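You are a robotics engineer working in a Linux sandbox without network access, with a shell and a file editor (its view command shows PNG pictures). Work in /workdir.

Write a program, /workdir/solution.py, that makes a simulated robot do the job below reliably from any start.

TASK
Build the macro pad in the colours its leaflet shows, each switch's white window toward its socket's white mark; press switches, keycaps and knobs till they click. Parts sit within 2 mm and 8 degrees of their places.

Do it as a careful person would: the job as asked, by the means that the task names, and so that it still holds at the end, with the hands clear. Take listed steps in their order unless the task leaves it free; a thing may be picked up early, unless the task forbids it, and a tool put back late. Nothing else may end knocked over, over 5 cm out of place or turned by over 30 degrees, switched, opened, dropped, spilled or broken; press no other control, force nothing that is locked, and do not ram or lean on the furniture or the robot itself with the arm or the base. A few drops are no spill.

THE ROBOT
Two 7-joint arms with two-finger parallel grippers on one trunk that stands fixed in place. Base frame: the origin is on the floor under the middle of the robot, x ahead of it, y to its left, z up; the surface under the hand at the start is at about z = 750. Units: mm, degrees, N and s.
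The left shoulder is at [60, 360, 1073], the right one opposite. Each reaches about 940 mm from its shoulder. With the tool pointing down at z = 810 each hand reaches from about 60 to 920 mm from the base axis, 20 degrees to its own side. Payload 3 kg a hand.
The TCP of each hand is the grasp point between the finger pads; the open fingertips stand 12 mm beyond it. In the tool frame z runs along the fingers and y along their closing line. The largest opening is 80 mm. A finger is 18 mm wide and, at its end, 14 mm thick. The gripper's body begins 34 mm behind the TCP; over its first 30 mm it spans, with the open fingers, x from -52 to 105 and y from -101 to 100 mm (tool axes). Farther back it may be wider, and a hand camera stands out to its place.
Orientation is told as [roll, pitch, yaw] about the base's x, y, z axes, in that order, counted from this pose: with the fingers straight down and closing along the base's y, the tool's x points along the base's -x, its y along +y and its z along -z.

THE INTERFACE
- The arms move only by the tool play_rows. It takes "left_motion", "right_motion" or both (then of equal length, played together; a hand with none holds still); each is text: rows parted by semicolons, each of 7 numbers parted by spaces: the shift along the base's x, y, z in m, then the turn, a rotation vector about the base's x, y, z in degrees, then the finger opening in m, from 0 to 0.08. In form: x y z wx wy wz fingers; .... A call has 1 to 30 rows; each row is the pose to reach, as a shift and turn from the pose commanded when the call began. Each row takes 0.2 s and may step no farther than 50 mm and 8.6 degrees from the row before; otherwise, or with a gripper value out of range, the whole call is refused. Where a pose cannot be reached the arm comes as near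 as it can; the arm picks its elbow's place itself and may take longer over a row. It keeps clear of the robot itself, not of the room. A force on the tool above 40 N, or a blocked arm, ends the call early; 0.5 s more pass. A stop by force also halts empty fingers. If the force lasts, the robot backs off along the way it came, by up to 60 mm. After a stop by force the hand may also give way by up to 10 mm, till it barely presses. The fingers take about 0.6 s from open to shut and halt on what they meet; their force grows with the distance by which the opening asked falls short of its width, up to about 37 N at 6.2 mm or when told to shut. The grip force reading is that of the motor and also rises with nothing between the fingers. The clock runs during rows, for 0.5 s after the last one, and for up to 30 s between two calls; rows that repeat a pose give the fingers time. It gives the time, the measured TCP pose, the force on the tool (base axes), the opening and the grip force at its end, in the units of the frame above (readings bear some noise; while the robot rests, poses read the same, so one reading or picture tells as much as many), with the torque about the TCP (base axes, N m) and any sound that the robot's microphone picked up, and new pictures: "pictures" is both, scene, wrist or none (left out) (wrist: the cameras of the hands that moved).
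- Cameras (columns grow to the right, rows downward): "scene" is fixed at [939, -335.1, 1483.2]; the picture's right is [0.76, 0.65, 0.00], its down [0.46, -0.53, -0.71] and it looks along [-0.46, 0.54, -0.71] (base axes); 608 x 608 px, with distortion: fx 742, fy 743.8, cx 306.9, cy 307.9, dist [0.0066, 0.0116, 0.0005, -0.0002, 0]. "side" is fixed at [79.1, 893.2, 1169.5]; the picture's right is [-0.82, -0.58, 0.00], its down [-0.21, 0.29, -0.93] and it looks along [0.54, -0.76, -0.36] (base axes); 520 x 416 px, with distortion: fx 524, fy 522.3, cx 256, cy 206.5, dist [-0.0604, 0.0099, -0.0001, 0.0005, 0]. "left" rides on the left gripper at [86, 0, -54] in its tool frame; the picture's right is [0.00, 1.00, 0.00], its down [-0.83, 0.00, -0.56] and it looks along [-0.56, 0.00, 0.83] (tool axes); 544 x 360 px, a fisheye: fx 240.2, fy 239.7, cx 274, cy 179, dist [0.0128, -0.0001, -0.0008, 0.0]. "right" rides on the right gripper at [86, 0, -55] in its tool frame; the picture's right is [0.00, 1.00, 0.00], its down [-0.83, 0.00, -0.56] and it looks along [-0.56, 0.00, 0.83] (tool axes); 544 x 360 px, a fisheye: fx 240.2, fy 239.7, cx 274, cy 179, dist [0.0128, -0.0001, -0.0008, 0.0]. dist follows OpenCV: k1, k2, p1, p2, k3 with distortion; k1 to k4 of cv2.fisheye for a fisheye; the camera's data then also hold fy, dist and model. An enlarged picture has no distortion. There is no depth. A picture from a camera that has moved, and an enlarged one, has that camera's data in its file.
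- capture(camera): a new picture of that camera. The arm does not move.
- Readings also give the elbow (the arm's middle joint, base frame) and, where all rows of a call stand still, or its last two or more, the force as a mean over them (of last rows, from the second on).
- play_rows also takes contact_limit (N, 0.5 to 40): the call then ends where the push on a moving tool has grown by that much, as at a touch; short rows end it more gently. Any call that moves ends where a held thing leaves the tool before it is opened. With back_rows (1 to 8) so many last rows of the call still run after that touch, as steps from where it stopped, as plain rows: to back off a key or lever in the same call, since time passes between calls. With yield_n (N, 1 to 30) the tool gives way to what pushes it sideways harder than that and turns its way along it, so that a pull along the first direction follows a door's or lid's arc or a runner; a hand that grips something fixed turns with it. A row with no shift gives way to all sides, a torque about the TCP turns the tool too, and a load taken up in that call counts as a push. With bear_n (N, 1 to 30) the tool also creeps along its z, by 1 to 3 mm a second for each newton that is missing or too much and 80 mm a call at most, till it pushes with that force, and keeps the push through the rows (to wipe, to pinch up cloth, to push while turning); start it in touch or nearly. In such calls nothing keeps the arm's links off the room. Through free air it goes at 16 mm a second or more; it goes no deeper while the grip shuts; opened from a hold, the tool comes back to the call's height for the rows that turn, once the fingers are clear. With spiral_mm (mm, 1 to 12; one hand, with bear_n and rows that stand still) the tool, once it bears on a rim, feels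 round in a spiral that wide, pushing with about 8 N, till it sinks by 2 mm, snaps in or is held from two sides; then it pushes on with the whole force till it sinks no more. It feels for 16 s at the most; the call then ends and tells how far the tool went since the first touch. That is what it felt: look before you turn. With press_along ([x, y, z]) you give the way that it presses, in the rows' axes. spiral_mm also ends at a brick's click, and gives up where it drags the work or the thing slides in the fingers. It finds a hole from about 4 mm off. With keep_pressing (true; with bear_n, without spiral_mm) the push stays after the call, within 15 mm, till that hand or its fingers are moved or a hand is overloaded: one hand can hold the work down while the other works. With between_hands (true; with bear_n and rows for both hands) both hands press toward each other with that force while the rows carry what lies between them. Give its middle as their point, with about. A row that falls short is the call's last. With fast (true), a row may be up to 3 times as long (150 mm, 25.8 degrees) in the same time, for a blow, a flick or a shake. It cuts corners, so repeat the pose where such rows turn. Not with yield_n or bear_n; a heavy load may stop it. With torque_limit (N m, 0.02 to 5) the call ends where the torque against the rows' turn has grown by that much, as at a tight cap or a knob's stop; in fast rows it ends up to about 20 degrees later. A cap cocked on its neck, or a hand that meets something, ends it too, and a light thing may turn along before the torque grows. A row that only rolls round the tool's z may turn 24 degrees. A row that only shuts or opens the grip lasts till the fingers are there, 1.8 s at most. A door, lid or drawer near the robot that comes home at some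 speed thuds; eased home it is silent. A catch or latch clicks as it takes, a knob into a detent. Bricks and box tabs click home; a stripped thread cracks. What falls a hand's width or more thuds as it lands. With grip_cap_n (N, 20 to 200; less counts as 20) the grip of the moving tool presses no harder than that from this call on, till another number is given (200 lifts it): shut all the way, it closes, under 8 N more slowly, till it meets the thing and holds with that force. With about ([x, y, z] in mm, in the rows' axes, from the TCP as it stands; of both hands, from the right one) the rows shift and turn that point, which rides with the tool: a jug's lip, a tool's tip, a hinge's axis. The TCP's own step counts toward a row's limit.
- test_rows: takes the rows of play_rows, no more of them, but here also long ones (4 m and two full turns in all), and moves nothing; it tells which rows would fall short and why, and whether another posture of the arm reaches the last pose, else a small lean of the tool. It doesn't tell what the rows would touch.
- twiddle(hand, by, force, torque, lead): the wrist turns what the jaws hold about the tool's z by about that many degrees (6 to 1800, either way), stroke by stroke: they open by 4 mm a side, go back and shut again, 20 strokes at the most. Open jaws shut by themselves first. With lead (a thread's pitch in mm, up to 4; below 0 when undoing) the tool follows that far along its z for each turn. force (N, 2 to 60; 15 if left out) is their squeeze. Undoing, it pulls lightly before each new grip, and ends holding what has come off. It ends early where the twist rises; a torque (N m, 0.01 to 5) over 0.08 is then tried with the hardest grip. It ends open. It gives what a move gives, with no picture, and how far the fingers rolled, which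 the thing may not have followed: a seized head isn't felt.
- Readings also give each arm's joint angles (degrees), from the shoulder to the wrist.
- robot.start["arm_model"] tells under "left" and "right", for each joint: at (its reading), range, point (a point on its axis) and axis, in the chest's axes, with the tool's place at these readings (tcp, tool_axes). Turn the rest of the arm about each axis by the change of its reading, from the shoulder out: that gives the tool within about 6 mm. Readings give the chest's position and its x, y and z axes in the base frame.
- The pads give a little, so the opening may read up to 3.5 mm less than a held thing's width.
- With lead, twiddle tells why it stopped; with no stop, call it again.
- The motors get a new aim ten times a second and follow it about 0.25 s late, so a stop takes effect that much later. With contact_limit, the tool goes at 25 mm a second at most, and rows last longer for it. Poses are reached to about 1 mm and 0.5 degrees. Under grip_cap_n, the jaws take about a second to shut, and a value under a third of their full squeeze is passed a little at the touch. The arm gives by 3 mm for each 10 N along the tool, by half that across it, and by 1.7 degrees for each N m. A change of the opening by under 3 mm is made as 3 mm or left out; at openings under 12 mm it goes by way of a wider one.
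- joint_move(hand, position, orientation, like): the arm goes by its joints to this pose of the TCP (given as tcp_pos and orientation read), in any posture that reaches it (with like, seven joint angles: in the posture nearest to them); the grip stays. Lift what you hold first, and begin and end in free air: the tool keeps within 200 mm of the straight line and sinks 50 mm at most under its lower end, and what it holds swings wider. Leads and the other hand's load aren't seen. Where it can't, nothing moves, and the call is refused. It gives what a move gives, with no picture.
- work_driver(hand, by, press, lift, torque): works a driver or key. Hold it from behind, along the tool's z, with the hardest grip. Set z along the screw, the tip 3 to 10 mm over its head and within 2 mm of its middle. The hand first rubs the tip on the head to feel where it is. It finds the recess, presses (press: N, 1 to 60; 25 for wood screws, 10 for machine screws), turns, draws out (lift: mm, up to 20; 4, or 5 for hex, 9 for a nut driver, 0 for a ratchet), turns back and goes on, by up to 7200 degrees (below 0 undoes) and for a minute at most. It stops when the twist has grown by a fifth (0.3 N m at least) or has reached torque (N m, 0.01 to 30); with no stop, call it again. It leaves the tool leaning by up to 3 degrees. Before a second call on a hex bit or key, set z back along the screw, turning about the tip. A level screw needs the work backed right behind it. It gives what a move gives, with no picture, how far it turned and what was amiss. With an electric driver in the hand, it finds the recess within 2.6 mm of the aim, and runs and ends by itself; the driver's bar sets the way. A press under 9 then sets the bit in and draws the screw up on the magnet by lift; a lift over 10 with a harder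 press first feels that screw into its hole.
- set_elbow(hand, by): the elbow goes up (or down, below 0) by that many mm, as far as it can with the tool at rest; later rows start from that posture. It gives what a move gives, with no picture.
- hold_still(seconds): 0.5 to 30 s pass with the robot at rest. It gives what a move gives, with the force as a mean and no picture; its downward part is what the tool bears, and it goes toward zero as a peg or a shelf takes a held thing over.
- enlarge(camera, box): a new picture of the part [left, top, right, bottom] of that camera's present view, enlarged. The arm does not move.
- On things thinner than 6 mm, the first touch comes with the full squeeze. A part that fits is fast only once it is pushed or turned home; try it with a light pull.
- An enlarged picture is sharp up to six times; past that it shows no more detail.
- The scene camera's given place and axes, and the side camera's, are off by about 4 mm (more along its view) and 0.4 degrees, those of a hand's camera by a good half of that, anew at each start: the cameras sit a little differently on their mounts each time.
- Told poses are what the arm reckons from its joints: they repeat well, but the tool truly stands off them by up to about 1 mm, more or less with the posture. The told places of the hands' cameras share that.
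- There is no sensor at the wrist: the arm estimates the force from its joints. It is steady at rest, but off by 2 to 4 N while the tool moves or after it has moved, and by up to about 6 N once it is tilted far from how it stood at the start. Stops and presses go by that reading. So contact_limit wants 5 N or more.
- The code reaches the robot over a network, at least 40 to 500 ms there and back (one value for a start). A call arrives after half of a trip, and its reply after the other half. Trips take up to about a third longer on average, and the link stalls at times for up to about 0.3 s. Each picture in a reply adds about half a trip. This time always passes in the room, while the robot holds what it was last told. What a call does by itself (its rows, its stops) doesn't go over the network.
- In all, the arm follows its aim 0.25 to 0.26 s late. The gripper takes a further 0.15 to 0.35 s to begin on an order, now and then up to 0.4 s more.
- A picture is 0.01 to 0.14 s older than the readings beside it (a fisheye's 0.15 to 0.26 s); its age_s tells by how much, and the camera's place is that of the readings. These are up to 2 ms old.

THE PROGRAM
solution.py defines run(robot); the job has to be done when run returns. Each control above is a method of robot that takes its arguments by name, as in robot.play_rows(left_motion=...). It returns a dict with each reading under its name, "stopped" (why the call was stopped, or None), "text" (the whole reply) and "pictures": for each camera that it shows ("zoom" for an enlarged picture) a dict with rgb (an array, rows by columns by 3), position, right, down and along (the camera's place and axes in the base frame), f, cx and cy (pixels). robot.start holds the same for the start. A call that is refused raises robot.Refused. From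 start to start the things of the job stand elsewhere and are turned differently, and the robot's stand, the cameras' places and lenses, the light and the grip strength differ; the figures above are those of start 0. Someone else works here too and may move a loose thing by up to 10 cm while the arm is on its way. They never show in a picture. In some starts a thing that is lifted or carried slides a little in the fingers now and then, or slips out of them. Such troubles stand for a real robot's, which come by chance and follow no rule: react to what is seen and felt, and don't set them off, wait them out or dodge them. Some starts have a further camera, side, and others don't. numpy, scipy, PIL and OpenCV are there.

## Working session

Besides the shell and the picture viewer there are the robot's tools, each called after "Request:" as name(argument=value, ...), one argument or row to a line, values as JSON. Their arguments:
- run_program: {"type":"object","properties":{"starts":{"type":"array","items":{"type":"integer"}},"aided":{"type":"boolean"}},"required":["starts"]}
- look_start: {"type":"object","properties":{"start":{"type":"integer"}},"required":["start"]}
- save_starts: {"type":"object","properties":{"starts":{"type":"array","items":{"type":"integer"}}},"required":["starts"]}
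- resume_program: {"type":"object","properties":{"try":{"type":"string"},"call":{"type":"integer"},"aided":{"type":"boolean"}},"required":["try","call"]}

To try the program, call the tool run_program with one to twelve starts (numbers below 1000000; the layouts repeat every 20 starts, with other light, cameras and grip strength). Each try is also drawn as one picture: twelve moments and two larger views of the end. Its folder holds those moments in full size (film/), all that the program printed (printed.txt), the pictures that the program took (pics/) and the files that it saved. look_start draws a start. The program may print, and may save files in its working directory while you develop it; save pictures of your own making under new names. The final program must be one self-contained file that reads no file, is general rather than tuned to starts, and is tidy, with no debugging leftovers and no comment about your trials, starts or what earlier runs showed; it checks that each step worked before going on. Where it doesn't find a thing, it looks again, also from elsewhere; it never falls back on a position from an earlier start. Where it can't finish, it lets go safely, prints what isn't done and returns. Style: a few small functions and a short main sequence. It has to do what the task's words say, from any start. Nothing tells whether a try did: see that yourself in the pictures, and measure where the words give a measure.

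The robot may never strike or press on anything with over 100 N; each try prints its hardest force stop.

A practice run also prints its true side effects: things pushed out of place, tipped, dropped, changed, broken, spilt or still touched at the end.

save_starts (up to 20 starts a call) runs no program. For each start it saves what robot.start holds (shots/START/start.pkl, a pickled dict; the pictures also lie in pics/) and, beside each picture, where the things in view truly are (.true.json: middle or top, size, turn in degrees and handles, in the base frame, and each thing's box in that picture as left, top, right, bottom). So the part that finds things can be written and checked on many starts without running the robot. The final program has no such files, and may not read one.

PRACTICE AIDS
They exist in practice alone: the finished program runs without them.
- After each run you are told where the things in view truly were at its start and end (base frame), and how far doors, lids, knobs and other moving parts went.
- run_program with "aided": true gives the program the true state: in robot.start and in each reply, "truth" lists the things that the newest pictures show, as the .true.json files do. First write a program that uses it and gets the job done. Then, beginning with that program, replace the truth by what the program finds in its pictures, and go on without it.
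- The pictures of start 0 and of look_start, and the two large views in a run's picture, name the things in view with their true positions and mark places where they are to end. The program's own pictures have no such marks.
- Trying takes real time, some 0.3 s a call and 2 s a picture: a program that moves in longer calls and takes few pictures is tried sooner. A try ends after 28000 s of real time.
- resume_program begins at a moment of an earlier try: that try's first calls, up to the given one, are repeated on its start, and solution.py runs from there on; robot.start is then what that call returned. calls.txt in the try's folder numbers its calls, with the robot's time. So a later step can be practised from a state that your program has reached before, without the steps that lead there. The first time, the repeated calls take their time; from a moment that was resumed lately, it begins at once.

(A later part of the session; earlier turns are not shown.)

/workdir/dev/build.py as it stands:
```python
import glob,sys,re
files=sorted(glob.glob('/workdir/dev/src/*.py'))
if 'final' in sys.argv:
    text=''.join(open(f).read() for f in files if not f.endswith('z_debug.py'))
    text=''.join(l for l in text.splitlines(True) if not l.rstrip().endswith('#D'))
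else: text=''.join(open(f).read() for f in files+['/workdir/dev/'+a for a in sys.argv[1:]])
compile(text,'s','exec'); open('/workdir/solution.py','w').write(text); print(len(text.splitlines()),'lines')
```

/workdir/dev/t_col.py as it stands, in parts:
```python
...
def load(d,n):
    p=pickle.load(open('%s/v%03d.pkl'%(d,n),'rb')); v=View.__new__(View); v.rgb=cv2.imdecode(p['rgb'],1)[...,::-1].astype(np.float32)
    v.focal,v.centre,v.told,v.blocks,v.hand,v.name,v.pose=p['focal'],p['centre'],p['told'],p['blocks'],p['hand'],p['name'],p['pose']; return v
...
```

```bash
cd /workdir && cat dev/src/d_job.py
```

```text
# Getting ready

class Bench:
    """The two hands and what is known of the case, the leaflet and the table."""

    def __init__(self, robot):
        self.left, self.right = Hand(robot, "left"), Hand(robot, "right")
        self.pad, self.sheet, self.free_spot, self.ready, self.last_spot = Pad(), None, None, [], {}

    def take(self, hand):
        (self.right if hand is self.left else self.left).park()
        return hand

    def nearest(self, *points):
        return self.take(min(self.ready, key=lambda hand: max(hand.distance(point) for point in points)))

    def clearance(self, frame):
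        """The room between the gripper's body and the leaflet."""
        body = [[x, y * side, 34] for x, y in ((25, 100), (-25, 100), (52, 25), (-105, 25)) for side in (1, -1)]
        points = apply(between(self.sheet, frame), body)
        return np.where((points[:, 0] > -385) & (points[:, 0] < 85), points[:, 2], 100).min()

    def room(self):
        """The least clearance over the places of the case."""
        return min(max(self.clearance(self.pad.frame @ pose((*spot, 12), turn)) for turn in (0, 180))
                   for spot in SOCKETS + SHAFTS)

    def strain(self, hand, frame):
        twist = abs(hand.twist(frame))
        return twist / 10 + max(twist - 135, 0) * 3 + OUT_OF_RANGE * (twist > 157) + max(4 - self.clearance(frame), 0) * 10


def survey(hand, spot):
    hand.travel(pose((*spot, 1030), 0, 20))
    return hand.look(box_corners(pose((*spot, PLATE)), 180, 180))


def find_pad(hand, pad):
    spots = SEARCH_SPOTS + [(500, 20), (500, 220)]
    for spot in spots if pad.frame is None else [pad.frame[:2, 3]] + spots:
        view = survey(hand, spot)
        frame, quality = best_of(fit([view], pad, guess, [5, 5, 3, 0, 0, 4], (6, 4, 2, 1.2))
                                 for guess in pad.guesses(view, spot))
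        note("find_pad", frame, quality); show("find", view, frame, pad)  #D
        if quality > 0.55:
            pad.frame = pose((*view.at_height(frame[:3, 3], PLATE)[:2], PLATE), yaw_of(frame))
            return
    raise Stuck("the case is not to be seen")


def read_leaflet(bench):
    hand, (x, y) = bench.take(bench.left), bench.pad.frame[:2, 3]
    for back, aside in ((20, 0), (50, -60), (50, 60), (90, -130), (90, 130)):
        hand.travel(pose((x - back, y + aside, 930), 0, -30), opening=80)
        view = hand.look(box_corners(pose((x + 190, y + aside, 860)), 0, 240, -130, 130))
        bench.sheet = read_sheet(view, (x + 190, y, 860))
        parts = [] if bench.sheet is None else sheet_parts(view, bench.sheet)
        if len(parts) == 2 * len(SOCKETS) + len(SHAFTS):
            return parts
    raise Stuck("the leaflet cannot be read")


def calibrate(hand, pad):
    """Learns how the hand's camera truly sits, from four views of the case; tells whether they agreed."""
    for _ in range(3):
        views, middle = [], apply(pad.frame, (-10, 0, 0))
        for yaw, pitch, ahead, up in ((45, 0, 0, 70), (0, 30, 20, 110), (0, -15, -40, 70), (-90, 0, 0, 70)):
            hand.travel(pose(middle, yaw * hand.side) @ pose((ahead, 0, up), 0, pitch), opening=80)
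            views.append(hand.look(box_corners(pad.frame @ pose((-15, 0, 0)), 60, 42)))
        frame, quality = fit(views, pad, pad.nominal(), [5, 5, 0.14, 0, 0, 3, 4, 4, 4, 0.3, 0.3, 0.3], (7, 5, 3, 1.5, 0.8))
        note("calibrate", hand.name, frame, quality, between(views[0].told, views[0].pose)[:3, 3])  #D
        if min(fit([view], pad, frame, [0.1, 0.1, 0.1], (0.8,))[1] for view in views) > 0.5:
            pad.frame, hand.correction = frame, between(views[0].told, views[0].pose)
            return True
        find_pad(hand, pad)
    return False


def ready_hands(bench):
    for hand in (bench.right, bench.left):
        if hand.distance(bench.pad.frame[:3, 3]) < 740 and calibrate(bench.take(hand), bench.pad):
            bench.ready.append(hand)
    if not bench.ready:
        raise Stuck("the hands' cameras cannot measure the case")


def make_room(bench):
    """Draws the case a little nearer, by the fingertips behind it, so that the gripper clears the leaflet."""
    pad, hand = bench.pad, bench.nearest(bench.pad.frame[:3, 3])
    find_pad(hand, pad)
    rim = apply(pad.frame, np.array(rectangle(0, 0, 0, 80, 47.5, 0, 40))[:, :3])
    behind = rim[np.abs(rim[:, 1] - pad.frame[1, 3]) < 16, 0].max() + 11
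    hook = pose((behind, pad.frame[1, 3], PLATE + 7.5), pitch=-20)
    note("ROOM", bench.room(), bench.clearance(hook))  #D
    hand.travel(raised(hook, 14), opening=0)
    if hand.lower(hook[2, 3]) < 2:
        hand.move(pose((np.clip(bench.room() - 18, -48, 0), 0, 0)) @ hand.aim, step=4, contact_limit=25)
    find_pad(hand, pad)
    note("ROOM after", bench.room())  #D


# Picking up

def sightings(bench, part, spot, where):
    """Points round the spot where something like the part lies, the likeliest first."""
    hand = bench.nearest(spot)
    picture, points, seen = survey(hand, spot).flat(pose((*spot, PLATE + 13)), 200)
    in_tray, white = trays_in(picture, seen)
    hand.white = hand.white if white is None else white
    score = likeness(picture / hand.white, seen, part)
    note("sightings", part.colour, where, [(int(100 * score[p]), *map(int, points[p][:2])) for p in peaks_of(score, 0.05)[:6]])  #D
    return [points[peak] for peak in peaks_of(score, 0.12 if where == "trays" else 0.05)
            if {"trays": in_tray[peak], "case": bench.pad.covers(points[peak]), "anywhere": points[peak][0] > 270}[where]
            and not bench.pad.explains(points[peak], part.kind)
            and bench.clearance(pose(points[peak] + (45, 0, 55))) > 5][:4]


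def choose_grasp(bench, hand, part, found, view):
    """The part's pose, turned to suit the best grasp, and the hand's pose relative to that; None if there is none."""
    options = [((found, None), -OUT_OF_RANGE)]
    for quarter in (0, 180) if part.kind is SWITCH else (0, 90, 180, 270):
        turned = found if part.kind is SWITCH else found @ pose(yaw=quarter)
        grip = pose((0, 0, part.kind.grip), quarter if part.kind is SWITCH else 0)
        at_end = min(bench.strain(hand, bench.pad.place(part) @ pose(yaw=turn) @ grip) for turn in part.kind.turns)
        cost = at_end + bench.strain(hand, turned @ grip) + 200 * crowding(view, turned @ grip, part.kind)
        note("  option", quarter, cost, crowding(view, turned @ grip, part.kind), bench.clearance(turned @ grip))  #D
        options.append(((turned, grip), -cost))
    return best_of(options)[0]


def grasp_standing(bench, hand, part, point):
    """Takes the part if it stands upright at the point; returns its pose in the hand, or None."""
    kind = part.kind
    hand.travel(pose(point + (45, 0, 55)), opening=2 * kind.half + 25)
    views = [hand.look(box_corners(pose(point), 36, 36))]
    found, quality = rough_pose(views[0], kind, point)
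    note("rough", found, quality); show("rough", views[0], found, kind.standing)  #D
    if (quality < (0.58 if kind is KNOB else 0.68) or hollow(views[0], found, kind)
            or bench.pad.explains(found[:3, 3], kind) or not coloured(views[0], hand.white, found, part, 0.4)):
        note("REFUSED", hollow(views[0], found, kind), bench.pad.explains(found[:3, 3], kind), coloured(views[0], hand.white, found, part, 0.4)) if quality > 0.68 else 0  #D
        return None
    found, grip = choose_grasp(bench, hand, part, found, views[0])
    if grip is None:
        return None
    hand.travel(raised(found @ grip, max(26, PLATE + 25 - found[2, 3])))
    views.append(hand.look(box_corners(found, 22, 22, -8, 24)))
    found, quality = fit_standing(views, kind, found, range(TABLE, TABLE + 45, 6))
    note("fine", found, quality); show("fine", views[1], found, kind.standing)  #D
    if quality < (0.5 if kind is KNOB else 0.6) or not hand.close_on(found @ grip, kind, 3):
        return None
    held = between(hand.pose, found)
    note("held", held, hand.gap)  #D
    return pose((held[0, 3] * (kind is not KNOB), 0, held[2, 3]), yaw_of(grip))


def find_free_spot(hand):
    """The middle of the emptiest stretch of table in front of the case."""
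    middle = np.array([*FRONT_SPOTS[0], TABLE])
    clutter = cv2.blur(edginess(survey(hand, FRONT_SPOTS[0]), pose(middle), 200), (181, 181))
    shifts = [(x, y) for y in (0, -50, 50, -100, 100) for x in (0, -30)]
    note("free", np.array([100 * clutter[200 + x, 200 + y] for x, y in shifts]))  #D
    return middle + (*min(shifts, key=lambda shift: round(clutter[200 + shift[0], 200 + shift[1]], 2)), 0)


def lying_grasps(bench, hand, kind, found, view):
    """Hand poses that take a fallen part by two of its sides, the best first. On the free spot the hand may lean."""
    middle, options = apply(found, (0, 0, kind.top / 2)), []
    lowest = apply(found, np.vstack(kind.lying.solids))[:, 2].min()
    may_lean = bool(np.linalg.norm(middle - bench.free_spot) < 60)
    for across in (found[:3, 0], -found[:3, 0], found[:3, 1], -found[:3, 1]):
        level = pose(middle, np.degrees(np.arctan2(-across[0], across[1])))
        leaning = np.clip(np.mean(LEANS) + lean_of(between(level, found)) / 2, *LEANS)
        for pitch, aside in [(leaning, 0)] * may_lean + [(0, 0), (0, 5), (0, -5)]:
            grasp = level @ pose(pitch=pitch) @ pose((aside, 0, 8))
            grasp[2, 3] = max(grasp[2, 3], lowest + (16.8 if pitch else 13.5))
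            cost = bench.strain(hand, grasp) + 200 * crowding(view, grasp, kind) + abs(aside) - 30 * bool(pitch)
            if abs(across[2]) < 0.75 and cost < OUT_OF_RANGE:
                options.append((grasp, cost + 100 * abs(across[2])))
    return [grasp for grasp, _ in sorted(options, key=lambda option: option[1])]


def turn_up(bench, hand, part, point):
    """Moves a fallen or hemmed-in part to the free spot and turns it toward upright; tells whether it did."""
    kind, views = part.kind, []
    for yaw, ahead in ((0, 45), (-70, 0), (50, 0)):
        hand.travel(pose((point[0] + ahead, point[1], TRAVEL + 15), yaw * hand.side), opening=2 * kind.half + 25)
        views.append(hand.look(box_corners(pose(point), 34, 34, -30, 5)))
    found, quality = lying_pose(views, kind, middle_of(views, hand.white, part, point))
    note("LYING", found, quality, "tilt", np.degrees(np.arccos(min(found[2, 2], 1)))); show("lying", views[0], found, kind.lying)  #D
    if (quality < 0.56 or bench.pad.explains(apply(found, (0, 0, kind.top / 2)), kind)
            or not coloured(views[0], hand.white, found, part, 0.9 if kind is SWITCH else 0.4)):
        return False
    if bench.free_spot is None:
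        bench.free_spot = find_free_spot(hand)
    for grasp in lying_grasps(bench, hand, kind, found, views[0])[:5]:
        if hand.travel(raised(grasp, 30)) and hand.close_on(grasp, kind, 6):
            pitch = np.clip(-lean_of(between(hand.pose, found)), *LEANS)
            note("TURN", grasp, pitch)  #D
            hand.set_down(pose(bench.free_spot + (0, 0, 15), -55 * hand.side, pitch))
            return True
    return False


def pick(bench, part, lost):
    """Seeks the part in the trays, then anywhere; returns the hand that took it and its pose there, or None.

    A part that was lost is first sought on the case, where it would be in the way.
    """
    spots = [bench.last_spot.get(part.kind.name, SEARCH_SPOTS[1 if part.kind is SWITCH else 2])] + SEARCH_SPOTS
    searches = [(bench.pad.frame[:2, 3], "case")] * lost + [(spot, "trays") for spot in spots[:2]]
    for spot, where in searches + [(spot, "anywhere") for spot in spots + FRONT_SPOTS]:
        for point in sightings(bench, part, spot, where):
            hand = bench.nearest(point, bench.pad.place(part)[:3, 3])
            for _ in range(6):
                held = grasp_standing(bench, hand, part, point)
                if held is not None:
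                    if where == "trays":
                        bench.last_spot[part.kind.name] = point[:2] - (20, 0)
                    return hand, held
                if where == "trays" or not turn_up(bench, hand, part, point):
                    break
                point = bench.free_spot + (0, 0, 25)
    return None


# Fitting

def track_pad(hand, pad, blocks):
    """Measures the case anew from where the hand is; tells whether it was still there."""
    view = hand.look(box_corners(pad.frame, 80, 48), pad.blocks() + blocks)
    frame, quality = fit([view], pad, pad.nominal(), [4, 4, 0.5, 0, 0, 3], (5, 3, 1.5, 0.8))
    note("track", frame, quality); show("track", view, frame, pad)  #D
    if quality > 0.55:
        pad.frame = frame
    return quality > 0.55


def pose_in_hand(hand, kind, held):
    """Measures how the part sits in the fingers, where it may have slid."""
    view = hand.look(box_corners(hand.pose @ held, 16, 16, -6, 14))
    starts = [raised(hand.pose @ held, -slide) for slide in (0, 1.5, 3, 4.5, 6)]
    frame, quality = best_of(fit([view], kind.standing, start, [0.3, 0.3, 1, 0, 0.7], (1.2, 0.8)) for start in starts)
    note("in hand", between(held, between(hand.pose, frame)), quality, hand.gap); show("held", view, frame, kind.standing)  #D
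    return between(hand.pose, frame) if quality > 0.55 else held


def seat_pose(bench, hand, part, held):
    poses = [bench.pad.place(part) @ pose(yaw=turn) @ np.linalg.inv(held) for turn in part.kind.turns]
    return min(poses, key=lambda frame: bench.strain(hand, frame))


def feel_in(hand, kind, seat):
    """Lowers the part into its seat. Where it meets the rim, it lifts and tries a little to the other side."""
    hand.settle(raised(seat, hand.pose[2, 3] - seat[2, 3]))
    for most in np.linspace(2.3, min(kind.entry - 1, 4), 5):
        above = hand.lower(seat[2, 3] - 3) - 3
        miss = (hand.pose - seat)[:2, 3]
        note("TOUCH", kind.name, above, between(seat, hand.pose), hand.gap)  #D
        if np.linalg.norm(miss) > 3 or not -2 < above < 13 or not hand.holds(kind):
            return False
        if above < most or hand.pose[2, 3] < PLATE + FINGERTIP + 0.8:
            return True
        hand.move(raised(hand.aim, 3), step=3)
        hand.settle(pose((*-0.6 * miss / (np.linalg.norm(miss) + 1e-6), hand.pose[2, 3] - seat[2, 3])) @ seat)
    return False


def insert(bench, hand, part, held):
    """Carries the part to its place and sets it in; tells whether it went in."""
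    kind = part.kind
    for _ in range(4):
        hand.travel(raised(seat_pose(bench, hand, part, held), 44 - kind.seat))
        if not hand.holds(kind):
            note("DROP", part.colour, kind.name, hand.pose)  #D
            return False
        if not track_pad(hand, bench.pad, [kind.block(hand.pose @ held)]):
            find_pad(hand, bench.pad)
            if bench.room() < -5 or bench.strain(hand, seat_pose(bench, hand, part, held)) > OUT_OF_RANGE:
                return False
            continue
        hand.move(raised(seat_pose(bench, hand, part, held), kind.entry + 9), step=5, rest=2, contact_limit=10)
        held, hand.clicked = pose_in_hand(hand, kind, held), False
        if feel_in(hand, kind, seat_pose(bench, hand, part, held)):
            return True
    return False


def press(hand, pad, part):
    """Lets go of the part and pushes on its top with the shut fingers; tells whether it clicked home."""
    top = pose(pad.place(part)[:3, 3] + (0, 0, part.kind.crown + FINGERTIP), yaw_of(hand.aim))
    hand.release()
    hand.move(raised(top, 8), step=10, rest=0)
    hand.move(opening=0, rest=0)
    on_top = abs(hand.lower(top[2, 3] - 14, 14, step=1.5) - 15) < 4.5
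    note("PRESS", part.kind.name, 14, hand.clicked, hand.pose[2, 3] - top[2, 3])  #D
    for force in (22, 27, 30, 30):
        if on_top and not hand.clicked:
            hand.move(rest=5, bear_n=force)
            note("PRESS", part.kind.name, force, hand.clicked, hand.pose[2, 3] - top[2, 3])  #D
    hand.move(raised(hand.aim, 34), step=17, rest=0)
    return on_top and hand.clicked


def sits(hand, pad, part):
    """Whether a picture shows the part home at its place."""
    place = pad.place(part)
    hand.move(pose(place[:3, 3] + (0, 0, 40), yaw_of(hand.aim)), opening=30, step=12, rest=3)
    view = hand.look(box_corners(place, 20, 20, 0, 12), pad.blocks())
    frame, quality = fit([view], part.kind.standing, place, [0.3, 0.6, 2, 0, 0, 3], (3, 1.5, 0.8))
    note("SITS", part.kind.name, between(place, frame), quality); show("sits", view, frame, part.kind.standing)  #D
    return quality > 0.6 and np.abs(between(place, frame)[:2, 3]).max() < 1.3 and abs((frame - place)[2, 3]) < 0.7


def fit_part(bench, part, hand, held):
    """Fits the part that the hand has just taken, or puts it back; tells whether it is home."""
    origin = hand.aim
    try:
        return insert(bench, hand, part, held) and (press(hand, bench.pad, part) or sits(hand, bench.pad, part))
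    finally:
        if hand.opening == 0 and hand.gap > 5:
            hand.set_down(origin)


def install(bench, part):
    for attempt in range(4):
        note("=====", part.colour, part.kind.name, part.spot); dump(bench, part, attempt)  #D
        if attempt:
            find_pad(bench.nearest(bench.pad.frame[:3, 3]), bench.pad)
        if bench.room() < 0:
            make_room(bench)
        taken = pick(bench, part, lost=attempt > 0)
        if taken and fit_part(bench, part, *taken):
            bench.pad.parts.append(part)
            return
    raise Stuck(f"the {part.colour} {part.kind.name} could not be {'fitted' if taken else 'picked up'}")


def run(robot):
    bench, parts = Bench(robot), []
    try:
        find_pad(bench.take(bench.left), bench.pad)
        parts = read_leaflet(bench)
        ready_hands(bench)
        _ALL[:] = parts  #D
        for part in parts:
            install(bench, part)
        print("The macro pad is built.")
    except (Stuck, robot.Refused) as trouble:
        missing = [f"{part.colour} {part.kind.name}" for part in parts if part not in bench.pad.parts]
        print(f"Not finished: {trouble}. Still to fit: {', '.join(missing) or 'all parts'}.")
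    final_look(bench)  #D
    bench.left.park()
    bench.right.park()
```

```bash
cd /workdir && cat dev/x_lose.py dev/rec.py dev/stats.py dev/lg.sh dev/resume.py; ls runs | tail -30
```

```text
_done, _insert, _install, _turn_up, _P = set(), insert, install, turn_up, dict(switch=.4, keycap=.35, knob=.7)
_R = []
def insert(b, h, part, held):
    if not _R: _R.append(np.random.default_rng(int(abs(b.pad.frame[0, 3] * 1000)) % 9973))
    R = _R[0]
    if (part.kind.name, part.spot) in _done or (_done.add((part.kind.name, part.spot)), R.random())[1] > _P[part.kind.name]: return _insert(b, h, part, held)
    h.rise(); target = raised(seat_pose(b, h, part, held), 44 - part.kind.seat)
    shift = target[:3, 3] - h.aim[:3, 3]; n = int(np.linalg.norm(shift) / 25) + 2; k = R.integers(1, n + 1)
    turn = np.clip(wrap(yaw_of(target) - yaw_of(h.aim), h.twist(target) - h.twist(h.aim)), -7 * n, 7 * n)
    rows = [[*(min(i / n, 1) * shift / 1000), 0, 0, min(i / n, 1) * turn, 0 if i < k - 1 else 0.03] for i in range(1, min(k + 3, n + 3))]
    h.reply = h.robot.play_rows(**{h.name + "_motion": "; ".join(" ".join("%.5f" % v for v in r) for r in rows)}); h.aim = h.pose
    h.move(opening=0, rest=3); note("LOSE", part.colour, part.kind.name, h.pose[:3, 3])
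    return False
def turn_up(b, h, part, point):
    try: return _turn_up(b, h, part, point)
    finally: note("TRUTH", [(t["name"][:12], t["centre"], t.get("tilt"), t["yaw"]) for t in _T[0] or [] if part.colour in t["name"] and part.kind.name in t["name"] and np.linalg.norm(np.array(t["centre"][:2]) - point[:2]) < 40])
def install(b, part):
    if part.kind is KEYCAP and not any(p.spot == part.spot for p in b.pad.parts): return
    try: _install(b, part)
    except Stuck as e: note("FAILED", e); print("FAILED", e)
import sys,re
# rec.py RUN from to : condensed recovery log
a,b=int(sys.argv[2]),int(sys.argv[3]); out=[]
num=lambda s:[float(x) for x in re.findall(r'-?\d+\.?\d*',s)]
for l in open('/workdir/runs/%s/log.txt'%sys.argv[1]):
    w=l.split(); n=int(w[0][1:])
    if not a<=n<=b: continue
    k=w[1]; v=num(l.split(None,2)[2]) if len(w)>2 else []
    if k=='=====': out.append('\n#%d = %s%s'%(n,w[2],w[3][:2]))
    elif k=='LOSE' or k=='DROP': out.append(k)
    elif k=='sightings': out.append('s'+w[3][0]+str(len(re.findall(r'\(',l))))
    elif k in('rough','fine'): out.append('%s%d(%d,%d,%d)'%(k[0],100*v[6],*v[:3]))
    elif k=='LYING': out.append('#%d L%d(%d,%d,%d)t%d'%(n,100*v[6],*v[:3],v[7]))
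    elif k=='TURN': out.append('TURN p%d>%d'%(v[4],v[6]))
    elif k=='TRUTH': out.append('T'+''.join('(%d,%d,%d)t%d'%tuple(num(x)[:4]) for x in re.findall(r"\[\d[^)]*\)",l)))
    elif k in('BLOCKED','MISSED'): out.append('%s%.1f'%(k,v[0]))
    elif k in("FAILED","REFUSED"): out.append(k+("".join(x[0] for x in w[2:]) if k=="REFUSED" else ""))
    elif k=='TOUCH': out.append('t%.1f'%v[0])
    elif k=='PRESS' and 'True' in l: out.append('CLICK')
    elif k=='SITS': out.append('SITS%.1f,%d'%(v[2],100*v[6]))
    elif k=='find_pad' and v[6]<.7: out.append('pad%d'%(100*v[6]))
    elif k=='.' and ('stopped' in l and 'as much as was asked' not in l or 'out of reach' in l or 'heard' in l and 'snap' not in l): out.append('!#%d %s'%(n,l[l.index("['")+2:].strip()[:28]))
txt=' '.join(out).split('\n')
for t in txt:
    if not re.fullmatch(r'#\d+ = \w+ st\d r\d+\S+ f\d+\S+ t-?[\d.]+ CLICK ?',t): print(t[:int(sys.argv[4]) if len(sys.argv)>4 else 700])
import sys,glob,re,numpy as np
np.set_printoptions(suppress=True,linewidth=250,precision=2)
num=lambda s:[float(x) for x in re.findall(r'-?\d+\.?\d*',s)]
Q={}
for d in sorted(glob.glob('/workdir/runs/%s_start*'%sys.argv[1]),key=lambda d:int(d.split('start')[1])):
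    ev=[];F={'switch':[],'keycap':[],'knob':[]};kind=None;last=None
    for l in open(d+'/log.txt'):
        n,w=l.split()[0],l.split()[1]
        if w=='=====':
            kind=l.split()[3]; name=l.split()[2]+kind[:2]
            if l.split(None,1)[1]==last: ev.append(n+' AGAIN '+name)
            last=l.split(None,1)[1]
        elif w=='PRESS':
            if 'True' in l: F[kind].append(int(l.split()[3])); Q.setdefault('pressz '+kind,[]).append(float(l.split()[-1]))
            elif l.split()[3]=='30': ev.append(n+' NOCLICK '+name+l.split()[-1])
        elif w=='in':
            v=num(l.split('hand')[1]); Q.setdefault('inhand q '+kind,[]).append(v[6])
            if abs(v[2])>1.3 or abs(v[4])>2 or abs(v[0])>.6: ev.append('%s slide %s x%.1f z%.1f p%.1f q%.2f'%(n,name,v[0],v[2],v[4],v[6]))
        elif w=='TOUCH':
            v=num(l.split(kind)[1]); Q.setdefault('touch '+kind,[]).append(v[0])
            if v[0]>=2.3 or v[0]<-1: ev.append('%s touch %s %.1f (%.1f %.1f)'%(n,name,v[0],v[1],v[2]))
        elif w=='SITS': v=num(l.split(kind)[1]); Q.setdefault('sits z '+kind,[]).append(v[2]); Q.setdefault('sits q '+kind,[]).append(v[6])
        elif w in('rough','fine','track','find_pad'):
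            v=num(l.split(w)[1]); Q.setdefault(w+' q '+str(kind),[]).append(v[6])
            if w=='fine' and v[6]>.62: Q.setdefault('fine z '+kind,[]).append(v[2])
            if v[6]<(.6 if kind=='knob' else .68): ev.append('%s %s %s %.2f'%(n,w,name if kind else '',v[6]))
        elif w.isupper() or w[0].isupper(): ev.append(l.strip()[:90])
        elif w=='.' and ('stopped' in l and 'as much as was asked' not in l or 'out of reach' in l or 'heard' in l and 'snap' not in l): ev.append(n+' '+l[l.index("['"):].strip()[:90])
    A=sum(F.values(),[]); print(d.split('/')[-1],'clicks',len(A),{f:A.count(f) for f in set(A)},'calls',n); 
    if ev: print('    ','; '.join(ev)[:int(sys.argv[2]) if len(sys.argv)>2 else 900])
for k in sorted(Q): print(k,len(Q[k]),np.percentile(Q[k],[0,5,50,95,100]))
#!/bin/bash
awk -v a=$2 -v b=$3 '{n=substr($1,2)+0} n>=a&&n<=b' /workdir/runs/$1/log.txt | sed -E "s/\['stopped in row ([0-9]+).*as much as was asked.*/TOUCHED \1/; s/\['heard: snap.*/SNAP/; s/\{'contact_limit': ([0-9]+)\}/lim\1/; s/ t[0-9]+ / /; s/    \././; s/([0-9]\.[0-9])0\b/\1/g" | cut -c1-${4:-150}
import sys,pickle,glob,os,numpy as np
np.set_printoptions(precision=8,floatmode="maxprec")
d='/workdir/runs/'+sys.argv[1]; n=max(k for k in (int(f[-7:-4]) if f[-8]=='s' else int(f[-8:-4]) for f in glob.glob(d+'/s[0-9]*.pkl')) if k<=int(sys.argv[2])); S=pickle.load(open(d+'/s%03d.pkl'%n,'rb'))
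count=int(sys.argv[3])
open('x_resume.py','w').write("""
from numpy import array, float32
_S = %r
def _run(robot):
    b = Bench(robot); K = dict(switch=SWITCH, keycap=KEYCAP, knob=KNOB); P = lambda L: [Part(K[k], c, s) for k, c, s in L]
    b.pad.frame, b.pad.parts, b.sheet, b.free_spot, b.last_spot = _S["frame"], P(_S["done"]), _S["sheet"], _S["free"], _S["last"]; _ALL[:] = P(_S["all"])
    b.ready = [getattr(b, n) for n in _S["ready"]]
    for h in (b.left, b.right): h.correction, h.white, h.opening, h.aim = _S["hands"][h.name]
    try:
        for part in P(_S["todo"])[:%d]: install(b, part); print("done", part.colour, part.kind.name)
    except Stuck as e: print("STUCK", e)
    final_look(b); b.left.park(); b.right.park()
""" % (S,count))
os.system('python build.py x_resume.py '+' '.join(sys.argv[4:])); print('resume at call',n,S['todo'][0])
014_start14
015_start14
016_start14
017_start14
017_start6
018_start14
019_start1
019_start10
019_start3
019_start7
020_start1
020_start10
020_start3
020_start7
021_start1
021_start10
021_start3
021_start7
022_start100
022_start102
022_start106
022_start109
022_start112
022_start113
022_start114
022_start115
022_start116
022_start117
022_start118
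022_start119
```

```bash
cd /workdir && python dev/stats.py 022 700 2>&1 | head -80
```

```text
022_start100 clicks 18 {22: 10, 14: 8} calls #512
     #81 touch redsw 2.3 (0.3 -0.2); #226 ['stopped in row 2 (left hand): the held thing left the tool; the commanded pose is now th; #227 DROP white keycap [570.50 266.90 829.00|r0.0 p0.1 y-82.0]; #227 AGAIN whiteke; #233 REFUSED False True False; #239 LYING [571.19 264.03 788.71|r31.7 p49.8 y36.7] 0.41 tilt 56.67; #241 REFUSED False True False; #247 LYING [583.08 231.50 766.37|r122.6 p63.8 y-100.1] 0.44 tilt 103.78; #249 REFUSED False True False; #255 LYING [586.55 201.53 759.48|r4.4 p21.3 y129.3] 0.49 tilt 21.77; #257 REFUSED False True False; #263 LYING [586.51 190.68 770.91|r5.6 p58.3 y-76.5] 0.52 tilt 58.47; #292 fine yellowke 0.66; #375 slide greenke x0.1 z-2.4 p-0.0 q0.75; #450 slide blac
022_start102 clicks 18 {27: 5, 30: 2, 14: 4, 22: 7} calls #501
     #214 touch bluesw 2.8 (0.7 0.1); #249 NOCLICK whiteke1.66; #270 touch yellowke 2.4 (0.3 0.2); #273 touch yellowke 2.4 (0.1 0.4); #413 fine blackke 0.56; #416 rough blackke 0.53
022_start106 clicks 18 {27: 1, 14: 6, 22: 11} calls #496
     #143 touch bluesw 2.8 (0.4 0.7); #147 touch bluesw 2.5 (0.5 -0.5)
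022_start109 clicks 18 {27: 2, 30: 1, 14: 6, 22: 9} calls #521
     #42 touch redsw 3.3 (0.2 0.2); #142 ['stopped in row 13 (left hand): the held thing left the tool; the commanded pose is now t; #142 DROP blue switch [553.30 19.10 826.40|r-0.2 p0.1 y-93.5]; #142 AGAIN bluesw; #376 fine tealke 0.61; #381 MISSED 0.00; #429 slide purpleke x0.1 z-2.0 p0.2 q0.88; #481 touch goldkn 7.5 (0.3 0.1)
022_start112 clicks 18 {27: 2, 22: 12, 14: 4} calls #502
     #128 touch redsw 3.1 (-0.1 -0.2); #132 touch redsw 4.3 (0.4 0.7); #265 ['heard: snap', 'stopped in row 2 (left hand): the force on the tool passed its limit at 4
022_start113 clicks 18 {27: 2, 22: 12, 14: 4} calls #483
     #212 touch bluesw 2.5 (0.4 0.3); #225 fine whiteke 0.62; #234 slide whiteke x0.0 z-2.6 p-0.3 q0.72; #237 touch whiteke -1.3 (-0.4 -0.6); #405 rough blackke 0.52
022_start114 clicks 18 {27: 4, 14: 5, 22: 9} calls #469
     #25 ROOM -14.68 20.06; #32 ROOM after 8.78
022_start115 clicks 18 {27: 2, 22: 10, 14: 6} calls #477
     #88 touch redsw 2.4 (-0.0 0.2); #287 slide orangeke x-0.0 z-1.5 p-0.1 q0.65; #363 slide tealke x-0.1 z-1.3 p-0.3 q0.67; #440 slide goldkn x-0.1 z-1.8 p-0.6 q0.88
022_start116 clicks 18 {27: 1, 22: 9, 14: 8} calls #496
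     #117 LYING [526.92 172.68 787.23|r-0.8 p0.3 y92.1] 0.68 tilt 0.83; #125 TURN [526.87 172.70 798.53|r0.0 p0.0 y2.1] 0.89; #343 slide pinkke x-0.1 z-1.5 p0.0 q0.76
022_start117 clicks 18 {22: 15, 14: 3} calls #483
     #125 rough bluesw 0.66; #195 touch bluesw 3.0 (0.2 -0.6); #410 rough blackke 0.61
022_start118 clicks 18 {27: 4, 14: 1, 22: 13} calls #573
     #136 touch bluesw 2.4 (0.1 0.1); #214 touch bluesw 2.4 (0.2 0.3); #366 slide tealke x-0.0 z-2.3 p0.2 q0.84; #412 slide blackke x0.0 z-2.7 p-0.1 q0.88; #428 fine goldkn 0.59; #462 ['stopped in row 5 (right hand): the held thing left the tool; the commanded pose is now t; #462 DROP silver knob [514.80 -188.20 828.10|r0.0 p0.1 y63.9]; #462 AGAIN silverkn; #469 rough silverkn 0.48; #475 LYING [541.34 75.86 772.91|r-178.4 p80.7 y124.4] 0.45 tilt 99.29; #477 rough silverkn 0.48; #483 LYING [532.25 7.45 800.25|r176.6 p60.9 y-18.9] 0.56 tilt 119.09; #491 MISSED 0.00; #500 MISSED 0.00; #509 MISSED 0.00; #518 MISSED 0.00; #526 MISSED 0.00; #530 rough silverkn 0.40; #536 LYING [559.99 22.90 785.76|r-8.
022_start119 clicks 18 {27: 2, 22: 12, 14: 4} calls #487
     #235 slide whiteke x0.0 z-2.5 p-0.0 q0.72; #277 fine orangeke 0.67; #440 touch goldkn 9.1 (-0.3 -0.3); #444 touch goldkn 9.3 (-0.2 0.4); #447 touch goldkn 8.8 (-0.1 -0.1)
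find_pad q None 13 [0.9  0.91 0.95 0.97 0.97]
find_pad q keycap 1 [0.91 0.91 0.91 0.91 0.91]
find_pad q knob 1 [0.85 0.85 0.85 0.85 0.85]
find_pad q switch 3 [0.92 0.92 0.96 0.97 0.97]
fine q keycap 99 [0.56 0.68 0.86 0.93 0.94]
fine q knob 25 [0.59 0.61 0.69 0.75 0.76]
fine q switch 97 [0.75 0.78 0.86 0.89 0.91]
fine z keycap 96 [772.71 773.01 773.98 774.46 775.01]
fine z knob 23 [773.12 773.66 774.21 774.8  774.83]
fine z switch 97 [758.3  786.01 786.73 787.52 787.97]
inhand q keycap 96 [0.62 0.68 0.78 0.86 0.89]
inhand q knob 24 [0.84 0.84 0.87 0.88 0.89]
inhand q switch 96 [0.72 0.76 0.84 0.88 0.9 ]
pressz keycap 96 [-1.01 -0.12  0.48  1.14  1.49]
pressz knob 24 [-1.43 -1.13 -0.34  0.14  0.38]
pressz switch 96 [-0.75 -0.62  0.08  0.74  1.09]
rough q keycap 106 [0.52 0.71 0.93 0.95 0.95]
rough q knob 29 [0.4  0.43 0.77 0.86 0.87]
rough q switch 101 [0.66 0.83 0.86 0.9  0.93]
touch keycap 97 [-1.52 -0.43  1.38  2.07  2.37]
touch knob 28 [0.07 0.3  1.29 8.99 9.3 ]
touch switch 103 [-0.11  0.71  1.43  2.73  4.34]
track q keycap 96 [0.74 0.83 0.89 0.93 0.95]
track q knob 24 [0.79 0.81 0.87 0.91 0.93]
track q switch 96 [0.73 0.82 0.88 0.92 0.95]
```

```bash
cd /workdir && python dev/rec.py 022_start118 455 580 2500; echo; python dev/rec.py 022_start100 215 300 2500; echo; python dev/rec.py 022_start109 130 175 1500; python dev/rec.py 022_start109 370 400 1500; dev/lg.sh 022_start102 244 254; dev/lg.sh 022_start112 260 268 200
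```

```text
f66(571,-332,774) !#462 stopped in row 5 (right hand DROP 
#462 = silverkn sc6 r48(548,49,772) #475 L45(541,75,772)t99 r48(552,3,758) #483 L56(532,7,800)t119 MISSED0.0 MISSED0.0 MISSED0.0 MISSED0.0 MISSED0.0 r40(549,47,773) #536 L47(559,22,785)t52 r40(590,7,751) #544 L54(576,19,788)t101 st6 r82(537,-249,776) f63(538,-249,773) t0.4 CLICK


#215 = whiteke st6 r90(568,13,775) f81(569,13,774) !#226 stopped in row 2 (left hand) DROP 
#227 = whiteke sc6 r72(574,267,747) REFUSEDFTF #239 L41(571,264,788)t56 r70(576,239,755) REFUSEDFTF #247 L44(583,231,766)t103 r87(584,213,755) REFUSEDFTF #255 L49(586,201,759)t21 r87(588,186,755) REFUSEDFTF #263 L52(586,190,770)t58 st6 r94(569,13,774) f88(569,13,774) t2.2 CLICK 
#285 = yellowke st2 r94(620,-35,774) f66(620,-35,774)

st4 r86(621,329,786) f85(621,329,787) !#142 stopped in row 13 (left hand DROP 
#142 = bluesw sc4 r93(556,33,780) f91(556,33,781) t1.8 CLICK 
#168 = bluesw st3 r86(569,379,784)
st2 r93(568,-86,773) f61(566,-85,780) MISSED0.0 st5 sa2 r93(570,-153,773) f89(570,-153,773)
#244. r [551.3 53.1 808.5|r0.1 p0.2 y-0.9] err [ 0.03 -0.19 -0.54] gap 22.1 F [1.7, -3.6, 0.1]  
#245. r [551.5 52.8 808.5|r0.1 p0.2 y-0.9] err [ 0.23 -0.49 -0.54] gap 0.0 F [1.0, -3.7, 0.0]  
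#246. r [551.2 53.7 803.1|r0.1 p0.2 y-1.0] err [-0.07  0.41 15.52] gap 0.0 F [0.7, -1.3, 3.4] lim14 TOUCHED 9
#246 PRESS keycap 14 False 2.06
#247. r [551.4 53.9 802.8|r0.1 p0.2 y-0.9] err [ 0.2  0.2 -0.3] gap 0.0 F [-6.1, -6.2, 22.5] {'bear_n': 22} 
#247 PRESS keycap 22 False 1.76
#248. r [551.3 54.0 802.8|r-0.0 p0.1 y-0.9] err [ 0.1  0.3 -0.3] gap 0.0 F [-6.9, -8.8, 27.1] {'bear_n': 27} 
#248 PRESS keycap 27 False 1.76
#249. r [551.4 54.0 802.7|r0.1 p0.2 y-0.9] err [ 0.2  0.3 -0.4] gap 0.0 F [-8.4, -8.4, 29.2] {'bear_n': 30} 
#249 PRESS keycap 30 False 1.66
#250. r [551.3 53.8 801.7|r-0.0 p0.1 y-0.9] err [ 0.1  0.1 -1.4] gap 0.0 F [-6.8, -10.5, 31.0] {'bear_n': 30} SNAP
#250 PRESS keycap 30 True 0.66
#251. r [551.0 53.6 823.1|r0.1 p0.2 y-0.9] err [ -0.2  -0.1 -14. ] gap 0.0 F [1.3, -0.2, 0.1]  
#251 ===== yellow keycap (-33, 18)
#252. r [601.3 -133.7 1029.4|r-0.0 p19.8 y0.1] err [ 0.3 -0.7 -0.6] gap 0.0 F [0.4, -1.7, 2.0]  
#253 sightings yellow trays [(53, 671, -182), (15, 622, -278)]
#254. r [716.2 -182.1 840.1|r-0.2 p-0.2 y0.0] err [ 0.2 -0.1 -0.6] gap 43.0 F [0.7, -1.2, 3.0]  
#260. l [444.0 270.1 794.0|r-0.2 p-0.1 y-44.5] err [ 0.1  0.  -0.1] gap 22.1 F [0.2, 0.3, 1.1]  
#261. l [443.8 269.9 809.1|r-0.1 p0.4 y-44.7] err [-0.29  0.27 -0.36] gap 22.1 F [1.3, -0.1, -1.1]  
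#262. l [443.9 269.9 809.1|r-0.1 p0.4 y-44.7] err [-0.19  0.27 -0.36] gap 0.0 F [1.4, 0.0, -1.1]  
#263. l [444.7 269.3 803.0|r-0.1 p0.4 y-44.7] err [ 0.61 -0.33 15.19] gap 0.0 F [-0.1, -0.5, 2.9] lim14 TOUCHED 8
#263 PRESS keycap 14 False 1.54
#264. l [444.9 269.3 802.6|r-0.0 p-0.1 y-44.6] err [ 0.2  0.  -0.4] gap 0.0 F [0.0, 0.3, 21.6] {'bear_n': 22} 
#264 PRESS keycap 22 False 1.14
#265. l [444.7 269.5 801.8|r0.0 p0.0 y-44.6] err [ 0.   0.2 -1.2] gap 9.9 F [0.2, -1.3, 3.7] {'bear_n': 27} SNAP
#265 PRESS keycap 27 True 0.34
#266. l [444.9 269.1 834.8|r0.0 p0.0 y-44.6] err [ 0.2 -0.4 -1. ] gap 0.0 F [1.4, 0.8, -0.1]  
#266 ===== yellow keycap (-33, 18)
#267. l [419.6 449.9 1019.5|r0.0 p-0.1 y0.0] err [-0.4 -0.1 -0.5] gap 0.0 F [-0.1, 0.6, 0.5]  
#268. r [549.0 -37.7 1030.6|r0.1 p19.6 y0.3] err [0.  0.3 0.6] gap 80.1 F [2.2, -0.2, 0.8]  
```

View /workdir/start0/pics/000_scene.png

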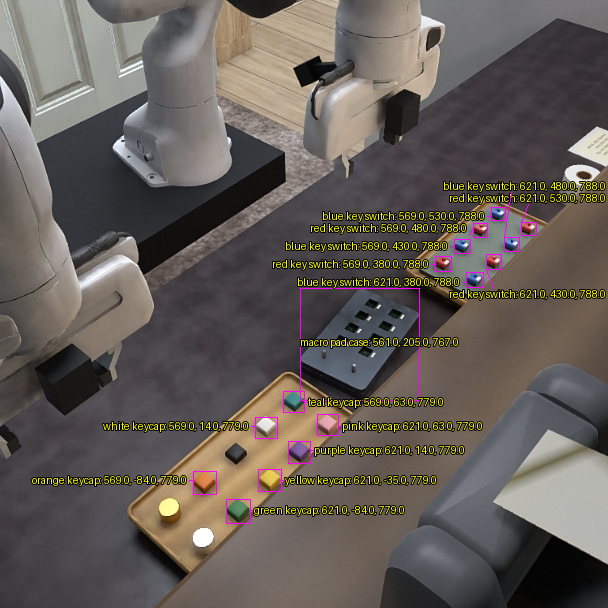

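```bash
cd /workdir && ls runs/022_start118 | grep -v '^[vofs][0-9]' ; cat dev/vw.py dev/mont.py; python - <<'E'
import json,glob
f=sorted(glob.glob('/workdir/shots/0/pics/*scene*.true.json'))[0]
T=json.load(open(f))
T=T if isinstance(T,list) else T.get('things',T)
for t in T: print({k:t[k] for k in t if k in('name','centre','size','yaw','top')})
E
```

```text
calls.txt
film
film.png
final.jpg
log.txt
pics
printed.txt
solution.py
import sys,pickle,cv2,numpy as np
# vw.py RUN size n1 n2 ... -> m.png
ims=[]
for n in sys.argv[3:]:
    im=cv2.imdecode(pickle.load(open('/workdir/runs/%s/v%03d.pkl'%(sys.argv[1],int(n)),'rb'))['rgb'],1); s=int(sys.argv[2])/max(im.shape[:2])
    im=cv2.resize(im,None,fx=s,fy=s,interpolation=cv2.INTER_AREA); c=np.zeros((int(sys.argv[2]),)*2+(3,),np.uint8); c[:im.shape[0],:im.shape[1]]=im[:len(c),:len(c)]; cv2.putText(c,n,(5,15),0,.5,(0,255,255)); ims.append(c)
k=max(1,1300//int(sys.argv[2])); k=min(k,len(ims)); ims+=[ims[0]*0]*(-len(ims)%k)
cv2.imwrite('/workdir/dev/m.png',np.vstack([np.hstack(ims[i:i+k]) for i in range(0,len(ims),k)]))
import sys,cv2,numpy as np
out,cols,size=sys.argv[1],int(sys.argv[2]),int(sys.argv[3])
ims=[]
for f in sys.argv[4:]:
    im=cv2.imread(f); s=size/max(im.shape[:2]); im=cv2.resize(im,None,fx=s,fy=s,interpolation=cv2.INTER_AREA if s<1 else cv2.INTER_CUBIC); ims.append(im)
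H=max(i.shape[0] for i in ims); W=max(i.shape[1] for i in ims)
ims=[np.pad(i,((0,H-i.shape[0]),(0,W-i.shape[1]),(0,0))) for i in ims]
while len(ims)%cols: ims.append(np.zeros_like(ims[0]))
cv2.imwrite(out,np.vstack([np.hstack(ims[r:r+cols]) for r in range(0,len(ims),cols)]))
{'name': 'macro pad case', 'centre': [561.0, 205.0, 767.0], 'size': [160.0, 95.0, 34.0], 'yaw': -82.0}
{'name': 'red key switch', 'centre': [621.0, 530.0, 788.0], 'size': [16.0, 16.0, 18.0], 'yaw': -90.0}
{'name': 'white keycap', 'centre': [569.0, 14.0, 779.0], 'size': [18.0, 18.0, 10.0], 'yaw': -90.0}
{'name': 'red key switch', 'centre': [569.0, 480.0, 788.0], 'size': [16.0, 16.0, 18.0], 'yaw': -90.0}
{'name': 'yellow keycap', 'centre': [621.0, -35.0, 779.0], 'size': [18.0, 18.0, 10.0], 'yaw': -90.0}
{'name': 'red key switch', 'centre': [621.0, 430.0, 788.0], 'size': [16.0, 16.0, 18.0], 'yaw': -90.0}
{'name': 'orange keycap', 'centre': [569.0, -84.0, 779.0], 'size': [18.0, 18.0, 10.0], 'yaw': -90.0}
{'name': 'red key switch', 'centre': [569.0, 380.0, 788.0], 'size': [16.0, 16.0, 18.0], 'yaw': -90.0}
{'name': 'pink keycap', 'centre': [621.0, 63.0, 779.0], 'size': [18.0, 18.0, 10.0], 'yaw': -90.0}
{'name': 'blue key switch', 'centre': [569.0, 530.0, 788.0], 'size': [16.0, 16.0, 18.0], 'yaw': -90.0}
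{'name': 'green keycap', 'centre': [621.0, -84.0, 779.0], 'size': [18.0, 18.0, 10.0], 'yaw': -90.0}
{'name': 'blue key switch', 'centre': [621.0, 480.0, 788.0], 'size': [16.0, 16.0, 18.0], 'yaw': -90.0}
{'name': 'teal keycap', 'centre': [569.0, 63.0, 779.0], 'size': [18.0, 18.0, 10.0], 'yaw': -90.0}
{'name': 'blue key switch', 'centre': [569.0, 430.0, 788.0], 'size': [16.0, 16.0, 18.0], 'yaw': -90.0}
{'name': 'purple keycap', 'centre': [621.0, 14.0, 779.0], 'size': [18.0, 18.0, 10.0], 'yaw': -90.0}
{'name': 'blue key switch', 'centre': [621.0, 380.0, 788.0], 'size': [16.0, 16.0, 18.0], 'yaw': -90.0}
```

```bash
cd /workdir && ls runs/022_start118 | grep '^v' | awk -F'[v.]' '$2>=450{printf "%s ",$2}'; echo; dev/lg.sh 022_start118 456 468 220; dev/lg.sh 022_start118 544 556 220; python dev/vw.py 022_start118 430 452 467 547 549 551 560 2>&1 | tail -1
```

```text
450 452 455 464 466 469 471 473 475 477 479 481 483 485 530 532 534 536 538 540 542 544 547 549 552 558 560 572 
#456. r [570.9 -331.9 810.9|r-0.1 p0.1 y90.2] err [-0.29  0.71  0.68] gap 24.7 F [0.6, -1.2, 0.2] lim10 
#457. r [571.2 -333.0 810.2|r-0.1 p0.1 y90.2] err [-0.28  0.32  0.67] gap 24.7 F [0.4, -1.2, 0.0]  
#458. r [571.3 -333.0 810.2|r-0.1 p0.1 y90.2] err [-0.18 -0.06  0.65] gap 24.7 F [0.5, -1.1, 0.0]  
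#459. r [571.7 -332.2 787.8|r-0.1 p0.1 y90.2] err [0.22 0.74 0.43] gap 24.7 F [-0.9, -1.1, -1.5] lim7 
#460. r [571.7 -332.1 787.9|r-0.1 p0.1 y90.2] err [0.22 0.84 0.53] gap 21.6 F [-0.8, -1.1, -1.3]  
#460 held [-0.49 0.53 -13.88|r0.1 p-0.1 y-0.2] 21.6
#461. r [571.1 -333.1 824.7|r-0.1 p0.1 y90.2] err [-0.38 -0.16  0.7 ] gap 21.6 F [0.2, -0.2, -1.7]  
#462. r [514.8 -188.2 828.1|r0.0 p0.1 y63.9] err [  67.05 -174.12   -2.57] gap 0.0 F [0.8, -1.6, 0.0]  ['stopped in row 5 (right hand): the held thing left the tool; the commanded pose is now the measured one']
#462 DROP silver knob [514.8 -188.2 828.1|r0.0 p0.1 y63.9]
#462 ===== silver knob (58, -22)
#463. r [508.4 -1.8 1030.0|r0.1 p20.0 y-0.1] err [-0.09 -0.3   0.  ] gap 0.0 F [-0.6, 0.2, -0.6]  
#464 find_pad [508.19 -1.29 771.96|r0.0 p0.0 y-147.0] 0.85
#465. r [508.3 -1.6 1030.2|r0.1 p20.0 y0.0] err [ 0.25 -0.31  0.2 ] gap 0.0 F [-0.7, 0.2, -0.6]  
#466 sightings silver case [(84, 664, -185), (80, 567, 15), (79, 676, -96), (76, 483, 2), (73, 679, 99), (65, 617, 182)]
#467. r [420.2 -450.5 1019.9|r0.0 p0.0 y-0.1] err [ 0.2 -0.5 -0.1] gap 0.0 F [0.4, -1.5, -0.7]  
#468. l [587.8 63.7 841.6|r0.3 p0.1 y0.2] err [-0.25 -1.01  0.9 ] gap 47.3 F [-1.7, -1.2, -0.8]  
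#544 LYING [576.12 19.82 788.59|r-179.0 p78.8 y34.0] 0.54 tilt 101.23
#545. l [419.5 449.6 1021.0|r0.4 p0.1 y0.3] err [-0.5 -0.4  1. ] gap 47.0 F [-0.5, -1.5, 0.3]  
#546. r [552.4 -334.0 1030.4|r0.0 p20.1 y0.1] err [0.4 0.  0.4] gap 0.0 F [-1.3, -0.8, -0.6]  
#547 sightings silver trays [(92, 665, -173), (83, 571, -526), (79, 553, -525), (75, 539, -250), (74, 629, -206), (67, 703, -161)]
#548. r [583.8 -249.7 840.8|r0.1 p0.1 y-0.2] err [-0.2  0.3  0.1] gap 46.8 F [-1.2, -0.7, -0.5]  
#549 rough [537.36 -249.51 776.26|r0.0 p0.0 y0.0] 0.82
#549   option 0 32.23 0.11 96.64
#549   option 90 21.73 0.07 96.64
#549   option 180 38.62 0.11 96.64
#549   option 270 72.43 0.07 96.64
#550. r [537.1 -249.1 823.8|r0.0 p0.0 y89.9] err [-0.26  0.41 -0.2 ] gap 46.8 F [-0.2, -1.7, -0.7]  
#551. r [537.3 -249.1 816.6|r0.0 p0.0 y89.9] err [-0.06  0.41  0.34] gap 46.8 F [-0.2, 0.5, -0.6] lim10 
#552 fine [538.1 -249.83 773.89|r0.0 p0.0 y90.0] 0.63
#553. r [537.8 -249.8 810.2|r0.0 p0.0 y89.9] err [-0.3   0.03  0.11] gap 25.0 F [0.6, -0.6, -0.7] lim10 
#554. r [538.1 -249.8 788.1|r0.0 p0.0 y89.9] err [0.   0.03 0.32] gap 25.0 F [0.3, -0.6, -0.8] lim7 
#555. r [538.1 -249.8 788.1|r0.0 p0.0 y89.9] err [0.   0.03 0.32] gap 21.4 F [0.3, -0.6, -0.7]  
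#555 held [-0.03 0.0 -14.21|r0.0 p0.0 y0.1] 21.4
#556. r [538.0 -250.0 824.0|r0.0 p0.0 y89.8] err [-0.1  -0.17  0.  ] gap 21.4 F [1.0, -1.7, -0.5]  
FileNotFoundError: [Errno 2] No such file or directory: '/workdir/runs/022_start118/v467.pkl'
```

```bash
cd /workdir && python dev/vw.py 022_start118 430 452 466 547 549 552 572
```

```text
(no output)
```

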